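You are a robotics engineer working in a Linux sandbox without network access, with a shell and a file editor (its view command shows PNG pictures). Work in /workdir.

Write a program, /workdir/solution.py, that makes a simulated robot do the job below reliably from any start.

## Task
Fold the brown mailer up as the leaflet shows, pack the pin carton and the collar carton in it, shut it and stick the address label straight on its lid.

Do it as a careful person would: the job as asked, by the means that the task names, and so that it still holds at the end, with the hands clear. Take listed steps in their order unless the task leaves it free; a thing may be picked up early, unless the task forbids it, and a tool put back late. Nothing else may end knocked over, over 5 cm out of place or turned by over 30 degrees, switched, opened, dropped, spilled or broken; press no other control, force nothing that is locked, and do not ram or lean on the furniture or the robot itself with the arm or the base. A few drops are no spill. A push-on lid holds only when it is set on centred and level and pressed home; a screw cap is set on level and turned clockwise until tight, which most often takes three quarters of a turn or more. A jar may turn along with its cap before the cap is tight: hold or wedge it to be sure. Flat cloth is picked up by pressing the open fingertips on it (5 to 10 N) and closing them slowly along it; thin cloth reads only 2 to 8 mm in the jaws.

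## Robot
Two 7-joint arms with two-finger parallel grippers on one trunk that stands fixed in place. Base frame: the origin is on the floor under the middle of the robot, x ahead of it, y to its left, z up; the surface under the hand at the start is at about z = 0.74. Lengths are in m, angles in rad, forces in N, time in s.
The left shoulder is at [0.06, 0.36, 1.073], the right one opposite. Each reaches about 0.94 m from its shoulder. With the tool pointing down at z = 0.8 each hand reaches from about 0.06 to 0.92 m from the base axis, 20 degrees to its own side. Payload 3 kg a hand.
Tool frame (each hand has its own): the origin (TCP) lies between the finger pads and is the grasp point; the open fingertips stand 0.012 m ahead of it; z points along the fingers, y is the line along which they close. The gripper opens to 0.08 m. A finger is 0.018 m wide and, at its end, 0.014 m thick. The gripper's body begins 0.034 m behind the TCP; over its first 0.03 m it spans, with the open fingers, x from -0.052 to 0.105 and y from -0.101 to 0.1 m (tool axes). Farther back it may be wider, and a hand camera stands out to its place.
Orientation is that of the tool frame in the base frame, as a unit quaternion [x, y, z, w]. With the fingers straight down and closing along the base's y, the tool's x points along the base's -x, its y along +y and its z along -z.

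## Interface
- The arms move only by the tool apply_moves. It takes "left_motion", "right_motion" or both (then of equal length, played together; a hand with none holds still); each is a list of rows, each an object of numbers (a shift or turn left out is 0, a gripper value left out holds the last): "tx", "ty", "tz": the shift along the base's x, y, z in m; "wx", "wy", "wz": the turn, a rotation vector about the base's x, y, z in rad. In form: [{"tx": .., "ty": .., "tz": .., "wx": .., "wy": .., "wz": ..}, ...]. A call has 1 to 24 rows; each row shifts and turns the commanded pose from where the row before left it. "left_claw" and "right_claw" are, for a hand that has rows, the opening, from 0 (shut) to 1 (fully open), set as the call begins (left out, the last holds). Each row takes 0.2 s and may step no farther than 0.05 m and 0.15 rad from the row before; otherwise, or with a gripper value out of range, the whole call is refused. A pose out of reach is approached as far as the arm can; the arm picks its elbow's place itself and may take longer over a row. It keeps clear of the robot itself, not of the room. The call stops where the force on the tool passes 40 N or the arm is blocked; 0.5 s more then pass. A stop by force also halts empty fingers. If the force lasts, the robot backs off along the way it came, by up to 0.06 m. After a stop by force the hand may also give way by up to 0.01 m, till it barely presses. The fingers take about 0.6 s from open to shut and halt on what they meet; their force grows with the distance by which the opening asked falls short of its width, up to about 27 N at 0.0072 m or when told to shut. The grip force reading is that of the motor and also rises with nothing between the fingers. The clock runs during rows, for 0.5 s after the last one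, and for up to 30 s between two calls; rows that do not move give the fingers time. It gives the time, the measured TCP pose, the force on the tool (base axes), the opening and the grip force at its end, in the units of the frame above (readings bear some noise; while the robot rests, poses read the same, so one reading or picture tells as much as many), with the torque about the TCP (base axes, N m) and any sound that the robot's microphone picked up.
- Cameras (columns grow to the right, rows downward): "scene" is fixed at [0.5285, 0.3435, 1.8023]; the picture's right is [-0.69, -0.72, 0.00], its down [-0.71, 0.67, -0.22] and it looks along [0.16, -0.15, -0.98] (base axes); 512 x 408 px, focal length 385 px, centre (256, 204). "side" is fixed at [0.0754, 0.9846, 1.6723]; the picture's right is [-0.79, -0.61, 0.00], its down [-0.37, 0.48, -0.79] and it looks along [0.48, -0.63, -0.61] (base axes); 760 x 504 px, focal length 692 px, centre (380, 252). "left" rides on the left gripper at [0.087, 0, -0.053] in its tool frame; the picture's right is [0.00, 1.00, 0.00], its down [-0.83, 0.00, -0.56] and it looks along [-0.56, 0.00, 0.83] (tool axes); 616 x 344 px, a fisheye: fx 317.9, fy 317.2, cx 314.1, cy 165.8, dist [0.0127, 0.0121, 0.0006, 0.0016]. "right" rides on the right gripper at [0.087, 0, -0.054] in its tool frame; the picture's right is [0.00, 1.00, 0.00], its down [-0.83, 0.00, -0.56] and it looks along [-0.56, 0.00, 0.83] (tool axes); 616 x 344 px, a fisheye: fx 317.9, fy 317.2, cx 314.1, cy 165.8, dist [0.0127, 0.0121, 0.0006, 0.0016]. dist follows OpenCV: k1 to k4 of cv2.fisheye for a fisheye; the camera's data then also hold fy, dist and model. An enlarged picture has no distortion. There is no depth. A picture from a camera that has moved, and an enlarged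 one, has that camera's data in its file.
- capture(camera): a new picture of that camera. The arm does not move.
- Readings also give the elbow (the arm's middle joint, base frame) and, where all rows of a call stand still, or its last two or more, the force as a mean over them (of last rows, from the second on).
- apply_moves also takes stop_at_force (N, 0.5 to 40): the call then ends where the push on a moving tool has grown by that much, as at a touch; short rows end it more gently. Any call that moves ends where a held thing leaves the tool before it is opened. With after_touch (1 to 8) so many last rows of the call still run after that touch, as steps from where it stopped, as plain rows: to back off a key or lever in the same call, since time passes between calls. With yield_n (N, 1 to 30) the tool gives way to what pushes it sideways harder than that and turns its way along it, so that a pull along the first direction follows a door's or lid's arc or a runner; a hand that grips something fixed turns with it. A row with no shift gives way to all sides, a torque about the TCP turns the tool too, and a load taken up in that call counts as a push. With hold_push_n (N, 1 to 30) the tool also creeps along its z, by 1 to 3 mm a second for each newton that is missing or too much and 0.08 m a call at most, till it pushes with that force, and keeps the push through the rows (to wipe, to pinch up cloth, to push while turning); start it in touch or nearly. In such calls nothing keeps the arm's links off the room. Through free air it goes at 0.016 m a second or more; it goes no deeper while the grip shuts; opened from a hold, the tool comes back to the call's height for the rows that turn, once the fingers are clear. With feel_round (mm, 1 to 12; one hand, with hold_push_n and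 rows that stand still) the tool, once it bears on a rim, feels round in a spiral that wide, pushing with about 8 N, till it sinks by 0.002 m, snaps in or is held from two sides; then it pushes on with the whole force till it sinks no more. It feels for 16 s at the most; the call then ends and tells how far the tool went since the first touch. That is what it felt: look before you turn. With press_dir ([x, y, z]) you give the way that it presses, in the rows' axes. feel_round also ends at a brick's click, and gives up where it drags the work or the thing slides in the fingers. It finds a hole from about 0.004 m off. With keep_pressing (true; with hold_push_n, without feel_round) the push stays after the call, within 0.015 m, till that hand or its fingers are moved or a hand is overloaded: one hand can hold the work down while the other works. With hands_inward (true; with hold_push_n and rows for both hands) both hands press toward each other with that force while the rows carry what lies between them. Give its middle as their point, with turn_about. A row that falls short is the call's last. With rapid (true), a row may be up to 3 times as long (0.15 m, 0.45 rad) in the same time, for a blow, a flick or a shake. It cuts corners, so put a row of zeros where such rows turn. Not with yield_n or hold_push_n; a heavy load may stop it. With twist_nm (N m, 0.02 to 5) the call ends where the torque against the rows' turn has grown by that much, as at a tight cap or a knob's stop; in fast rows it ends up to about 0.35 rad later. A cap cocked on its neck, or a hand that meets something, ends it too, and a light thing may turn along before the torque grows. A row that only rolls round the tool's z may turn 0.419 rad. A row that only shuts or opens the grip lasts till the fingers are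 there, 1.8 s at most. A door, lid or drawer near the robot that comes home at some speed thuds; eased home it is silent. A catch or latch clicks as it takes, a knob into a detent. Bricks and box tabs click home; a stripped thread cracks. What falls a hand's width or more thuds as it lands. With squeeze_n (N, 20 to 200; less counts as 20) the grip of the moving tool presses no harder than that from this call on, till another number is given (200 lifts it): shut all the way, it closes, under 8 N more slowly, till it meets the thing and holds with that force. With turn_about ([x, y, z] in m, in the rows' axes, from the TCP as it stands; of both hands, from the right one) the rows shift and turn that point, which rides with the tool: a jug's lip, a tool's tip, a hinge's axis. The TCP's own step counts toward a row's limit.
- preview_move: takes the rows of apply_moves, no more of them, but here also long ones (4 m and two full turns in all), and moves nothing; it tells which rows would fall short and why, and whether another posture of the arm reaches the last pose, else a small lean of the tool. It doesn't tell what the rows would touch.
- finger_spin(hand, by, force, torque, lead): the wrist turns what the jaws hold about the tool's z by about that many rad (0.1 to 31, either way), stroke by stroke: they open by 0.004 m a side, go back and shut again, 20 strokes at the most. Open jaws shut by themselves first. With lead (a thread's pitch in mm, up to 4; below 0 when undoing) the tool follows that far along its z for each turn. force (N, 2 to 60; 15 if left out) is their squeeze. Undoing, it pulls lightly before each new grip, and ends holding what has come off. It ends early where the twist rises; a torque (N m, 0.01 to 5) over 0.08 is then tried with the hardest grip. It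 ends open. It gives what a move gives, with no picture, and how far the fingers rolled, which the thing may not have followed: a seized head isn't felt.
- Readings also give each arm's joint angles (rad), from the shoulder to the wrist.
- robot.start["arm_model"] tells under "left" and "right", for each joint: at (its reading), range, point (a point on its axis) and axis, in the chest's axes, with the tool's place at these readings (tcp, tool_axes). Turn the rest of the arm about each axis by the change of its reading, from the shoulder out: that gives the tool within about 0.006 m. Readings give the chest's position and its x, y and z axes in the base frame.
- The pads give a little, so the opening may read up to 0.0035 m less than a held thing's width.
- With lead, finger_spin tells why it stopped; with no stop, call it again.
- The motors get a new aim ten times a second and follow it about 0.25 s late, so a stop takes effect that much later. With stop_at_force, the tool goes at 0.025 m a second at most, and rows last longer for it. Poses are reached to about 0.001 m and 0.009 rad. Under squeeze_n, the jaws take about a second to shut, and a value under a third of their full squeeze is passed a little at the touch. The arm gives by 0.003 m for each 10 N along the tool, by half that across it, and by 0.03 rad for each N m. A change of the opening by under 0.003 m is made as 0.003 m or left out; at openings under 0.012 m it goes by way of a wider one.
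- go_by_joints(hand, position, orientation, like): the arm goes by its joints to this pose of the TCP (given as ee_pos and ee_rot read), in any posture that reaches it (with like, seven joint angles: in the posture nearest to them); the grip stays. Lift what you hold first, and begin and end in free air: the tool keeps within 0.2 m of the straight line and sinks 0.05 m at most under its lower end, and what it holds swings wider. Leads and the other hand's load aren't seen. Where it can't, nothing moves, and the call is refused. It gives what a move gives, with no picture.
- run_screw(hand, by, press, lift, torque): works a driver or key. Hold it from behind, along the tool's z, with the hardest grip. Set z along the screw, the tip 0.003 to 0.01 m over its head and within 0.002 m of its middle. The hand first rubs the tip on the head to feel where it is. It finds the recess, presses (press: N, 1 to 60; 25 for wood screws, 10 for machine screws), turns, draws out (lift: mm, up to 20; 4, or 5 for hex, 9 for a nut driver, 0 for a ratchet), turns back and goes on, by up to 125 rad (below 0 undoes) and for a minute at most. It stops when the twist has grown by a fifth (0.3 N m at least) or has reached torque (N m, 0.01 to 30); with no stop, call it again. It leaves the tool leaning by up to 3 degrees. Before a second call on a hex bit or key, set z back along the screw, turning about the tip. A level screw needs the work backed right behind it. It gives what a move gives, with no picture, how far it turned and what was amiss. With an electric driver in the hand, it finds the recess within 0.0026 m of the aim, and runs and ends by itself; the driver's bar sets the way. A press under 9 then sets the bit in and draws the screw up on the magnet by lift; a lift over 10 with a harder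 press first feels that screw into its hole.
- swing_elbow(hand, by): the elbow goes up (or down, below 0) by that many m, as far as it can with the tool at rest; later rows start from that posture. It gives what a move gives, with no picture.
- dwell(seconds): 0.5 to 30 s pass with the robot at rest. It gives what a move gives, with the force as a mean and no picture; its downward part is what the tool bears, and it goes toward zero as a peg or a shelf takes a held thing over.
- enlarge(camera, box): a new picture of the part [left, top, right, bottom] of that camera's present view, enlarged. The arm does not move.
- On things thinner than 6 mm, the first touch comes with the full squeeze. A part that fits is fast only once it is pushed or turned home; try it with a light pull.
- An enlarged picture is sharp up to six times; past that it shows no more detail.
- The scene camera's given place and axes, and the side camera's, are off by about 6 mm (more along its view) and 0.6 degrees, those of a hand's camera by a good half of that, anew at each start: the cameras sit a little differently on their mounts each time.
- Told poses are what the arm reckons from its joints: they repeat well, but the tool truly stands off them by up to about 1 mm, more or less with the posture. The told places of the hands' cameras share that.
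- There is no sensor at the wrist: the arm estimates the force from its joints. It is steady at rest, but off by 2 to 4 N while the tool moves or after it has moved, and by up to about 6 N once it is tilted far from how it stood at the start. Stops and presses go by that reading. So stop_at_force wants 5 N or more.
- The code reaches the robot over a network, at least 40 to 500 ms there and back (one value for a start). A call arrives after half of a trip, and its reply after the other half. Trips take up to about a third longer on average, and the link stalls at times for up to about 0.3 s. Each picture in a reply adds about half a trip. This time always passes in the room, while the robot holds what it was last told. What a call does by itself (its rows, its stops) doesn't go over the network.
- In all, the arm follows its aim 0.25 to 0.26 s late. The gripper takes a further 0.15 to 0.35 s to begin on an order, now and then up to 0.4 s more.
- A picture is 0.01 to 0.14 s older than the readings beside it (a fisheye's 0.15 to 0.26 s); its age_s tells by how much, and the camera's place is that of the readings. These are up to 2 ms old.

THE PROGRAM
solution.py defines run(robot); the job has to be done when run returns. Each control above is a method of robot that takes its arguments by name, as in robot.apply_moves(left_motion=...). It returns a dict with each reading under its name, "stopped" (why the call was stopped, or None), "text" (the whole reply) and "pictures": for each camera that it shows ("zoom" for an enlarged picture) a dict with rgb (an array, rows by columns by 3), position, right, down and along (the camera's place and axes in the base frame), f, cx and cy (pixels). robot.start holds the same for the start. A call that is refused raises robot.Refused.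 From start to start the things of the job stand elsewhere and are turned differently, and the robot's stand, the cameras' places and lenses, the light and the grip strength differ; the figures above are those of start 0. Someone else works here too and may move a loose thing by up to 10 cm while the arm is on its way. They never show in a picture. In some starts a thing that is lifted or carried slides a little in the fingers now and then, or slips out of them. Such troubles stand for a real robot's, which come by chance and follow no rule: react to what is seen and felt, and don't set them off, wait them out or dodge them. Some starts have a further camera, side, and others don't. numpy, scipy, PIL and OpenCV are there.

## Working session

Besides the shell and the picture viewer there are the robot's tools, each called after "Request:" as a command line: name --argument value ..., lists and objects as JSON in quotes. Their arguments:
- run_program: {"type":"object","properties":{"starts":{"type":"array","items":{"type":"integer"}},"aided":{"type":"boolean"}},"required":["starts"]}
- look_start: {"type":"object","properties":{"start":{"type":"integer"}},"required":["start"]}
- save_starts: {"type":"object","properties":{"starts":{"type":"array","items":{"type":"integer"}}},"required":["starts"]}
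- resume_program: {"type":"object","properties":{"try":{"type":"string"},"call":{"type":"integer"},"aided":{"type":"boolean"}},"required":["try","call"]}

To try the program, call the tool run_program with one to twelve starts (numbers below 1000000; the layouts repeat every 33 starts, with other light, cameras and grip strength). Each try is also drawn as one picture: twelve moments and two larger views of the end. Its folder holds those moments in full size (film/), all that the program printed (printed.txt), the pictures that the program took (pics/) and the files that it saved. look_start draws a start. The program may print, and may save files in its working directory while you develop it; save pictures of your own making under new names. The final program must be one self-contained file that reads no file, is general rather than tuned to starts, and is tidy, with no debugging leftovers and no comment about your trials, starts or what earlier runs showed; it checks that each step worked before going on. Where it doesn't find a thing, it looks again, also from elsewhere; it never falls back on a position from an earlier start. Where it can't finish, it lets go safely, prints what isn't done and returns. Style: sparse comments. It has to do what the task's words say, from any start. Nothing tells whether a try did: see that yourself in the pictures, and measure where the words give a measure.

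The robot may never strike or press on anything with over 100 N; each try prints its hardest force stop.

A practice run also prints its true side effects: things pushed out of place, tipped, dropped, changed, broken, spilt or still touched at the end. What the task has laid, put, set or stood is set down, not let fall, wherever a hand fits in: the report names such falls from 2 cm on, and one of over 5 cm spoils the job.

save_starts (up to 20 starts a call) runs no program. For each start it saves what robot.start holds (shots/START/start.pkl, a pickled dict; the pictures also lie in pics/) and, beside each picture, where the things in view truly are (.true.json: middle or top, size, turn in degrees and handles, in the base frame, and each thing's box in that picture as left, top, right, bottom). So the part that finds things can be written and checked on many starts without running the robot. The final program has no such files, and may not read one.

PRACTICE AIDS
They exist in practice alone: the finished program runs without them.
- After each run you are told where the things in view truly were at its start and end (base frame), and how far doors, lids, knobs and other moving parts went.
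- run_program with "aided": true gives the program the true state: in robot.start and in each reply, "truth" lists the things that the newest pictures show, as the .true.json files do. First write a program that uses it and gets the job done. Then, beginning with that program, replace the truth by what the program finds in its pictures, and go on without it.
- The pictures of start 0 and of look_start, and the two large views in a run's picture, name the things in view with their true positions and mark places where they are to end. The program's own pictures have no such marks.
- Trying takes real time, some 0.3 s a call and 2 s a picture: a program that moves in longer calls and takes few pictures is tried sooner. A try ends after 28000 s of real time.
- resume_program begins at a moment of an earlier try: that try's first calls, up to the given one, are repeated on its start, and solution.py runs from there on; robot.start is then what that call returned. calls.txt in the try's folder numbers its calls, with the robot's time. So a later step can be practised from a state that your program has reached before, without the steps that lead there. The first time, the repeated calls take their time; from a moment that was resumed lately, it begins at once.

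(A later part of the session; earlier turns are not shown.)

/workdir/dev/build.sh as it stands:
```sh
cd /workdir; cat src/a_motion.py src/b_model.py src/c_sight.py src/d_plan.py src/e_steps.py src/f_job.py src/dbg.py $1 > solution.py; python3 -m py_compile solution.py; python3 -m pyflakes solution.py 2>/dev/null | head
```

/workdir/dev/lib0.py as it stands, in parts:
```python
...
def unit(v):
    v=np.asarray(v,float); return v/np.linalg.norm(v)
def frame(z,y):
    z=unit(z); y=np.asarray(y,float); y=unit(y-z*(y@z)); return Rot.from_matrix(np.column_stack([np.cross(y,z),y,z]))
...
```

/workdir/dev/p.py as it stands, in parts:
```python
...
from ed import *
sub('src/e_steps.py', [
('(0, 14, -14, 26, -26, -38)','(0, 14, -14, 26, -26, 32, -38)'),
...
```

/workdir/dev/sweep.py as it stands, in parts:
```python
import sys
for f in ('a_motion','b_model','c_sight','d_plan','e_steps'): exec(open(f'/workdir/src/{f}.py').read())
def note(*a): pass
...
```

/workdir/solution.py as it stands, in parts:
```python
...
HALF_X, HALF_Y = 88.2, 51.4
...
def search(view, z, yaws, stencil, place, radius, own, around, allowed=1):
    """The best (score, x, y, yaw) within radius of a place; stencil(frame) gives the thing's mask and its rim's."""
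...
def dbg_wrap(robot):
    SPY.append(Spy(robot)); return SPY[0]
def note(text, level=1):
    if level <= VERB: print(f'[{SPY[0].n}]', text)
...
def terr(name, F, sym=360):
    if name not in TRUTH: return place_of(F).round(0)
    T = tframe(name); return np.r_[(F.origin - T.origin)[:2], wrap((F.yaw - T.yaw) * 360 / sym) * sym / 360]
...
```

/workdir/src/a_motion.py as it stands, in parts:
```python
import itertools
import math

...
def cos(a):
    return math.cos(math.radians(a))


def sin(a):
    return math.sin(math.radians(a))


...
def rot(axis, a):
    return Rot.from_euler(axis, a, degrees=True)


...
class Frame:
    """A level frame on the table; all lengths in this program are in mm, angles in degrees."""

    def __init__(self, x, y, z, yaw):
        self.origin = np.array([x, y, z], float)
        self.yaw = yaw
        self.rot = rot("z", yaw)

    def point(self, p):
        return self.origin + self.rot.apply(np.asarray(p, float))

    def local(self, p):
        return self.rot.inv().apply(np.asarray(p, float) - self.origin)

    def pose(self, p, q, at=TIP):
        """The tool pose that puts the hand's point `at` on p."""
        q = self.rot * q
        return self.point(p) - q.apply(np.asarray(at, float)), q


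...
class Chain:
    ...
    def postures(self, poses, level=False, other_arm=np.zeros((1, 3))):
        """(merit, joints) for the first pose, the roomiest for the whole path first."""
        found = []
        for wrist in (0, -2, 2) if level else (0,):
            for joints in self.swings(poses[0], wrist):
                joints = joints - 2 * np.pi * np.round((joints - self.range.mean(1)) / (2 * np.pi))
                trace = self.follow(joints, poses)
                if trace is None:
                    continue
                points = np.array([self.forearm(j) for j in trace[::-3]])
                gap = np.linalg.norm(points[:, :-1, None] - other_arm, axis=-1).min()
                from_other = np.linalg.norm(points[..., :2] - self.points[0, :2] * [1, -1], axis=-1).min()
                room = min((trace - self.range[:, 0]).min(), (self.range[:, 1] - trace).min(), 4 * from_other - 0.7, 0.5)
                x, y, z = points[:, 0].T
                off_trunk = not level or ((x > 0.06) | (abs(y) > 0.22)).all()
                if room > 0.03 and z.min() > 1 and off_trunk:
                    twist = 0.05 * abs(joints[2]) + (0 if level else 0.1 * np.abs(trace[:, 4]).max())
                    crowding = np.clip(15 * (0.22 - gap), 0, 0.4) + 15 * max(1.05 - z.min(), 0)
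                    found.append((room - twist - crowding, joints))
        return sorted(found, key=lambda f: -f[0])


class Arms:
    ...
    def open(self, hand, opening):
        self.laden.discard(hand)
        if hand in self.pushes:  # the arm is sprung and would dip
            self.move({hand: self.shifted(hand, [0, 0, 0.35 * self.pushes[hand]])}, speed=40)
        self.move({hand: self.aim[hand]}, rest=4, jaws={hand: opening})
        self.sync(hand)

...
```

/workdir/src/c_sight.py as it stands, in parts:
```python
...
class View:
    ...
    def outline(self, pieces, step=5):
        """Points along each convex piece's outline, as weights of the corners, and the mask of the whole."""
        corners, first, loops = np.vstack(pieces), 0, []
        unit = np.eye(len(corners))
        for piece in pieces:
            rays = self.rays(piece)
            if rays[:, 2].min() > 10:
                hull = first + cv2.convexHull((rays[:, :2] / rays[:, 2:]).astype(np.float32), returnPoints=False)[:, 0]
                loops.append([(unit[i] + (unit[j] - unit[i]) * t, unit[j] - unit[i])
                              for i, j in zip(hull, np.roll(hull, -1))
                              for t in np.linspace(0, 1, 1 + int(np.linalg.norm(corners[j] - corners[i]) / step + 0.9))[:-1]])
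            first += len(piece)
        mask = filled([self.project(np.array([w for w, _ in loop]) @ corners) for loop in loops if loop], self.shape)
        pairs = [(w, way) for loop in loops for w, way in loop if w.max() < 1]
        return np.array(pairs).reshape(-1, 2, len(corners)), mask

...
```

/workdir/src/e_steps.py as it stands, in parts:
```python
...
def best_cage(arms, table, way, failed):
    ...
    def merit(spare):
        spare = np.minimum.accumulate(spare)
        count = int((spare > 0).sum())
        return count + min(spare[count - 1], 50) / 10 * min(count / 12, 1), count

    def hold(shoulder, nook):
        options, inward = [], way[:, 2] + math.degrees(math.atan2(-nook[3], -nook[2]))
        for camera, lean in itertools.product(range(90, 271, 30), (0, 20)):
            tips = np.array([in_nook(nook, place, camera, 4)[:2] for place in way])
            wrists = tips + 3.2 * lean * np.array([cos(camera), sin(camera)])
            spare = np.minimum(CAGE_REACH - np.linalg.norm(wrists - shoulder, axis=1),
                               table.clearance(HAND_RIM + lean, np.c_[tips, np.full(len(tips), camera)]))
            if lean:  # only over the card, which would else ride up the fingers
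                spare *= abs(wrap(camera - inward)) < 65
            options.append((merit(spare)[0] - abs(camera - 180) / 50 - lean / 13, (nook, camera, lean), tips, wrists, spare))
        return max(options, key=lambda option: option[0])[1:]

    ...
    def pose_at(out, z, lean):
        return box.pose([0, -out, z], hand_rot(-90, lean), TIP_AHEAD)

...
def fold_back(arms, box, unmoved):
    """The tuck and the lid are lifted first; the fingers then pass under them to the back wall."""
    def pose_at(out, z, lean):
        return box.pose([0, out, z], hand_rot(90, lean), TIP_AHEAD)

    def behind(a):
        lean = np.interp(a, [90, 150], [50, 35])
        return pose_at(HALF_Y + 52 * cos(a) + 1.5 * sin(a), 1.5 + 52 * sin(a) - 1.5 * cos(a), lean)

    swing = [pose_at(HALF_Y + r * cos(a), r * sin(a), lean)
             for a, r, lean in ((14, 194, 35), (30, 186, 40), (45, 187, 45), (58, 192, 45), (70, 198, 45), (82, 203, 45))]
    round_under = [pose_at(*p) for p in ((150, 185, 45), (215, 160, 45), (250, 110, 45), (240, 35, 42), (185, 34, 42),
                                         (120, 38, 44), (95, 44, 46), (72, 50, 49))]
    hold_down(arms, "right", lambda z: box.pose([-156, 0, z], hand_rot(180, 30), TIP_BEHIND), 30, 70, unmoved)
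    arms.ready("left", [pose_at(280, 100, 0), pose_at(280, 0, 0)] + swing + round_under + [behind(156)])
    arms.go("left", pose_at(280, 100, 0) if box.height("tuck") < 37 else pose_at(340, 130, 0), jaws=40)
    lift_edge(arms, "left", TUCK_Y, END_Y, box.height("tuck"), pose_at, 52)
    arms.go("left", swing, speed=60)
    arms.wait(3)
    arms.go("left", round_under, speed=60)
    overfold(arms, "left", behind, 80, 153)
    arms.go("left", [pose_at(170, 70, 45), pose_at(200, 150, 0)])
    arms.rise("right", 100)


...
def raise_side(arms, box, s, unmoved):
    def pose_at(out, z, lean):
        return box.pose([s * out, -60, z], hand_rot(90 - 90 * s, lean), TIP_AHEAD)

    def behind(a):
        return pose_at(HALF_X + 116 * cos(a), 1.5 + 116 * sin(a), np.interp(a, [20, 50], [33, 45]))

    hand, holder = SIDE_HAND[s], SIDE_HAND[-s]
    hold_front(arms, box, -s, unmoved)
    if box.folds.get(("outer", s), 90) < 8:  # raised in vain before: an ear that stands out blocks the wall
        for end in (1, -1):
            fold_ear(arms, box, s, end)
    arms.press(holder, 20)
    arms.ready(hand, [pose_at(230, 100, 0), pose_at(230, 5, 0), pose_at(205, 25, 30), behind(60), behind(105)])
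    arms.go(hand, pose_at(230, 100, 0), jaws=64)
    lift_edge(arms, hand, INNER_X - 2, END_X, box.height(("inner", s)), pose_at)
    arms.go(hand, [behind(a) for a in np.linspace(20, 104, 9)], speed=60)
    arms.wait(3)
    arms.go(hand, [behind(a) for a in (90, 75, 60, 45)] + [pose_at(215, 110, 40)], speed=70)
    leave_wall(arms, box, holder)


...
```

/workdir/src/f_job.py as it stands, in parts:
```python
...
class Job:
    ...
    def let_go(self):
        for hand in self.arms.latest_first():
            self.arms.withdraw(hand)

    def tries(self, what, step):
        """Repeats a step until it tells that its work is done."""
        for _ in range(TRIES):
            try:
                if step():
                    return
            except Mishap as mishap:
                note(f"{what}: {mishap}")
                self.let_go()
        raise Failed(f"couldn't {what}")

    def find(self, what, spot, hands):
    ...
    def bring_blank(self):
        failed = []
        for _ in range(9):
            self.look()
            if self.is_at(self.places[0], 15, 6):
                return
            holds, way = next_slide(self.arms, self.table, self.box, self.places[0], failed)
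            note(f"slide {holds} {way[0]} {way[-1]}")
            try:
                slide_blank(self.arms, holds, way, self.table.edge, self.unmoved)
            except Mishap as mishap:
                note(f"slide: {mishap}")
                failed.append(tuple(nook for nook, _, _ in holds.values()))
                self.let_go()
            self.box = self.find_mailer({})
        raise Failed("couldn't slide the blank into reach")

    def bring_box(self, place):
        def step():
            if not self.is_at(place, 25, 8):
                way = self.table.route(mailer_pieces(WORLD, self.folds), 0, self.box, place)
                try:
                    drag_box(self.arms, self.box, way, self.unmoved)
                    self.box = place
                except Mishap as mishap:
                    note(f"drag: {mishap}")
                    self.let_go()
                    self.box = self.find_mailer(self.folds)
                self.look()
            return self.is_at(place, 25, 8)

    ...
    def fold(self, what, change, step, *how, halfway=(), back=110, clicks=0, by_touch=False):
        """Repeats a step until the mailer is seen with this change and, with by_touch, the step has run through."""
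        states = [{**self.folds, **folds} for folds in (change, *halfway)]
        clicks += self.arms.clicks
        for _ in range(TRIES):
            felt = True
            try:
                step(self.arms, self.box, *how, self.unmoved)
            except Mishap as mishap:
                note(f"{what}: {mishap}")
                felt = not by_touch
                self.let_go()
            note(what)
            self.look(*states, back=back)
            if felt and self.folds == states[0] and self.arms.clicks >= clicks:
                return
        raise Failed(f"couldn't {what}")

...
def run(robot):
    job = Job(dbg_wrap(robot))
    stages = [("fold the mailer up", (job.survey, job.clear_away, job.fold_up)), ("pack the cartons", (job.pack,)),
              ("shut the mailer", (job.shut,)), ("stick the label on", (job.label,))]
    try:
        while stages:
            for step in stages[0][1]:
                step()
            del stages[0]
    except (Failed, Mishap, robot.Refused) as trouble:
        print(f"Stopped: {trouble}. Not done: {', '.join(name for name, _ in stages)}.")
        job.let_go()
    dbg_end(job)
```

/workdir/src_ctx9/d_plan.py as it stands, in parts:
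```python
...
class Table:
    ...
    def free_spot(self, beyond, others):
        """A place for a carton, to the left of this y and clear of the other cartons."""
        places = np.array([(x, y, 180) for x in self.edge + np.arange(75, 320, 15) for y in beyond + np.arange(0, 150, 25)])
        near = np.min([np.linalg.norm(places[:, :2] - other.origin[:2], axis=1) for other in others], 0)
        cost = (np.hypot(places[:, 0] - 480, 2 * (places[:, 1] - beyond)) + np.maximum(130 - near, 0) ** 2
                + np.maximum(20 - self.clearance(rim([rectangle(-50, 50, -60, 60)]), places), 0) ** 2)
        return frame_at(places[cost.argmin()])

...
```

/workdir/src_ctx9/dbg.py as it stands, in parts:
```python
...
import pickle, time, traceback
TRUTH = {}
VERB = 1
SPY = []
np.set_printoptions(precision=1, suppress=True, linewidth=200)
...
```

```bash
cd /workdir && cp -r src src_ctx10 && cat dev/ed.py && cat > /tmp/e1.py <<'EOF'
import sys
sys.path.insert(0, 'dev')
import re
def sub(f, a, b, n=1):
    s = open('src/' + f).read()
    assert s.count(a) == n, (f, a, s.count(a))
    open('src/' + f, 'w').write(s.replace(a, b))

sub('a_motion.py', 'import itertools\n', '''"""Folds the mailer up, packs the two cartons, shuts it and labels it.

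Lengths are in mm and angles in degrees, except in the robot's calls and in Chain (m, rad).
"""
import itertools
''')
sub('a_motion.py', '"""A level frame on the table; all lengths in this program are in mm, angles in degrees."""', '"""A level frame."""')
sub('a_motion.py', '''                room = min((trace - self.range[:, 0]).min(), (self.range[:, 1] - trace).min(), 4 * from_other - 0.7, 0.5)
''', '''                to_ends = min((trace - self.range[:, 0]).min(), (self.range[:, 1] - trace).min())
                room = min(to_ends, 4 * from_other - 0.7, 0.5)
''')
sub('c_sight.py', '''                loops.append([(unit[i] + (unit[j] - unit[i]) * t, unit[j] - unit[i])
                              for i, j in zip(hull, np.roll(hull, -1))
                              for t in np.linspace(0, 1, 1 + int(np.linalg.norm(corners[j] - corners[i]) / step + 0.9))[:-1]])
''', '''                sides = [(i, j, int(np.linalg.norm(corners[j] - corners[i]) / step + 0.9))
                         for i, j in zip(hull, np.roll(hull, -1))]
                loops.append([(unit[i] + (unit[j] - unit[i]) * t, unit[j] - unit[i])
                              for i, j, count in sides for t in np.linspace(0, 1, 1 + count)[:-1]])
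''')
sub('d_plan.py', '''        places = np.array([(x, y, 180) for x in self.edge + np.arange(75, 320, 15) for y in beyond + np.arange(0, 150, 25)])
''', '''        places = np.array([(x, y, 180) for x in self.edge + np.arange(75, 320, 15)
                           for y in beyond + np.arange(0, 150, 25)])
''')
sub('e_steps.py', '''            options.append((merit(spare)[0] - abs(camera - 180) / 50 - lean / 13, (nook, camera, lean), tips, wrists, spare))
''', '''            value = merit(spare)[0] - abs(camera - 180) / 50 - lean / 13
            options.append((value, (nook, camera, lean), tips, wrists, spare))
''')
sub('e_steps.py', '''    swing = [pose_at(HALF_Y + r * cos(a), r * sin(a), lean)
             for a, r, lean in ((14, 194, 35), (30, 186, 40), (45, 187, 45), (58, 192, 45), (70, 198, 45), (82, 203, 45))]
''', '''    arc = (14, 194, 35), (30, 186, 40), (45, 187, 45), (58, 192, 45), (70, 198, 45), (82, 203, 45)
    swing = [pose_at(HALF_Y + r * cos(a), r * sin(a), lean) for a, r, lean in arc]
''')
sub('e_steps.py', '# raised in vain before: an ear that stands out blocks the wall', '# the wall fell back: an ear that stands out blocks it')
sub('f_job.py', '''    def tries(self, what, step):''', '''    def back_out(self, what, mishap):
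        print(f"While trying to {what}: {mishap}.")
        self.let_go()

    def tries(self, what, step):''')
sub('f_job.py', '''                note(f"{what}: {mishap}")
                self.let_go()
''', '''                self.back_out(what, mishap)
''')
sub('f_job.py', '''                note(f"slide: {mishap}")
                failed.append(tuple(nook for nook, _, _ in holds.values()))
                self.let_go()
''', '''                failed.append(tuple(nook for nook, _, _ in holds.values()))
                self.back_out("slide the blank", mishap)
''')
sub('f_job.py', '''                    note(f"drag: {mishap}")
                    self.let_go()
''', '''                    self.back_out("drag the box", mishap)
''')
sub('f_job.py', '''                note(f"{what}: {mishap}")
                felt = not by_touch
                self.let_go()
''', '''                felt = not by_touch
                self.back_out(what, mishap)
''')
EOF
python3 /tmp/e1.py && cat > dev/final.py <<'EOF'
import re
parts = ['a_motion', 'b_model', 'c_sight', 'd_plan', 'e_steps', 'f_job']
text = ''.join(open(f'/workdir/src/{p}.py').read() for p in parts)
lines = [l for l in text.split('\n') if not re.match(r'\s*(note|dbg_look|dbg_survey|dbg_end|dbg_force)\(', l)]
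text = '\n'.join(lines).replace('dbg_wrap(robot)', 'robot')
assert 'dbg' not in text and 'note(' not in text and 'terr(' not in text
open('/workdir/solution.py', 'w').write(text.rstrip('\n') + '\n')
print('long lines', [(i + 1, len(l)) for i, l in enumerate(text.split('\n')) if len(l) > 120])
EOF
python3 dev/final.py; python3 -m py_compile solution.py; python3 -m pyflakes solution.py; python3 -m pycodestyle --max-line-length=120 solution.py | head; wc solution.py; tail -20 solution.py
```

```text
def sub(p, pairs):
    s=open(p).read()
    for a,b in pairs:
        assert s.count(a)==1,(p,a,s.count(a))
        s=s.replace(a,b)
    open(p,'w').write(s)
def between(p, a, b, new):
    s=open(p).read(); i=s.index(a); j=s.index(b,i) if b else len(s)
    open(p,'w').write(s[:i]+new+s[j:])
long lines []
 1742  9769 80331 solution.py
        press_label(self.arms, self.box, OTHER[grip[0]])
        self.look()
        place = label_on_lid(self.views(self.box.point([0, 0, 65])), self.box)
        self.park()
        if place is None or abs(place[2]) > 8:
            raise Failed("the label doesn't lie straight on the lid")


def run(robot):
    job = Job(robot)
    stages = [("fold the mailer up", (job.survey, job.clear_away, job.fold_up)), ("pack the cartons", (job.pack,)),
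              ("shut the mailer", (job.shut,)), ("stick the label on", (job.label,))]
    try:
        while stages:
            for step in stages[0][1]:
                step()
            del stages[0]
    except (Failed, Mishap, robot.Refused) as trouble:
        print(f"Stopped: {trouble}. Not done: {', '.join(name for name, _ in stages)}.")
        job.let_go()
python3.13: No module named pyflakes
python3.13: No module named pycodestyle
```

```bash
cd /workdir && cat > dev/lint.py <<'EOF'
import ast, builtins, symtable, re, collections
src = open('/workdir/solution.py').read()
top = symtable.symtable(src, 'solution.py', 'exec')
defined = {s.get_name() for s in top.get_symbols() if s.is_assigned() or s.is_imported() or s.is_namespace()}
used = set()
def walk(t):
    for s in t.get_symbols():
        if s.is_global() and s.is_referenced():
            used.add(s.get_name())
            if s.get_name() not in defined and not hasattr(builtins, s.get_name()): print('undefined', s.get_name(), 'in', t.get_name())
        if t.get_type() == 'function' and s.is_local() and not s.is_referenced() and not s.get_name().startswith(('_', '.')) and s.get_name() != 'self':
            inner = lambda tt: any(x.get_name() == s.get_name() for c in tt.get_children() for x in c.get_symbols()) or any(inner(c) for c in tt.get_children())
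            if not inner(t): print('unused local', s.get_name(), 'in', t.get_name())
    for c in t.get_children(): walk(c)
walk(top)
print('unused globals', defined - used)
tree = ast.parse(src)
for c in tree.body:
    if isinstance(c, ast.ClassDef):
        for f in c.body:
            if isinstance(f, ast.FunctionDef) and not f.name.startswith('__') and not re.search(r'\.' + f.name + r'\b', src): print('unused method', c.name, f.name)
attrs = collections.Counter(n.attr for n in ast.walk(tree) if isinstance(n, ast.Attribute) and isinstance(n.ctx, ast.Load))
print('unused attrs', {n.attr for n in ast.walk(tree) if isinstance(n, ast.Attribute) and isinstance(n.ctx, ast.Store)} - set(attrs))
EOF
python3 dev/lint.py; grep -n "#" solution.py
```

```text
unused local rest in move
unused local i in move
unused local outline in slab
unused local z in cast
unused local step in outline
unused local unit in outline
unused local kind in fit
unused local corners in errors
unused local yaw in work_place
unused local line in route
unused local turn in route
unused local arms in best_cage
unused local behind in overfold
unused local box in leave_wall
unused local lean in carry_path
unused local frame in label_path
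unused local q in label_path
unused local name in both
unused local angle in both
unused local views in look
unused globals {'run'}
unused method Frame local
unused attrs set()
19:# Points of the hand in the tool frame (mm).
21:TIP_AHEAD = (-9, 0, 12)  # fingertip edge on the side away from the camera
310:        if hand in self.pushes:  # the arm is sprung and would dip
330:            if "limit" in (self.last["stopped"] or "") and OTHER[hand] in self.pushes:  # a jolt ends the other's push
355:# The mailer's frame: x along the front wall, y towards the lid, the origin under the middle of the base.
508:        # For each kind of thing: a value that rises across its edge, its own pixels and those around it.
777:# What the mailer and the hands take up while the long walls are raised, and after that.
837:# Inner corners of the blank: x, y and the way out of them. Two opposite ones hold it on all sides.
870:            if lean:  # only over the card, which would else ride up the fingers
1111:    if box.folds.get(("outer", s), 90) < 8:  # the wall fell back: an ear that stands out blocks it
1246:    # Each stage: the lid's angle at its end, the opening and the way.
```

```bash
cd /workdir && python3 - <<'EOF'
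import sys; sys.path.insert(0,'dev')
from ed import sub
sub('src/a_motion.py', [('''    def local(self, p):
        return self.rot.inv().apply(np.asarray(p, float) - self.origin)

''', '')])
sub('src/dbg.py', [('TRUTH = {}\n', 'TRUTH = {}\nFrame.local = lambda self, p: self.rot.inv().apply(np.asarray(p, float) - self.origin)\n')])
EOF
python3 dev/final.py && python3 dev/lint.py | grep -v "unused local"; cp solution.py dev/final_v1.py
```

```text
long lines []
unused globals {'run'}
unused attrs set()
```

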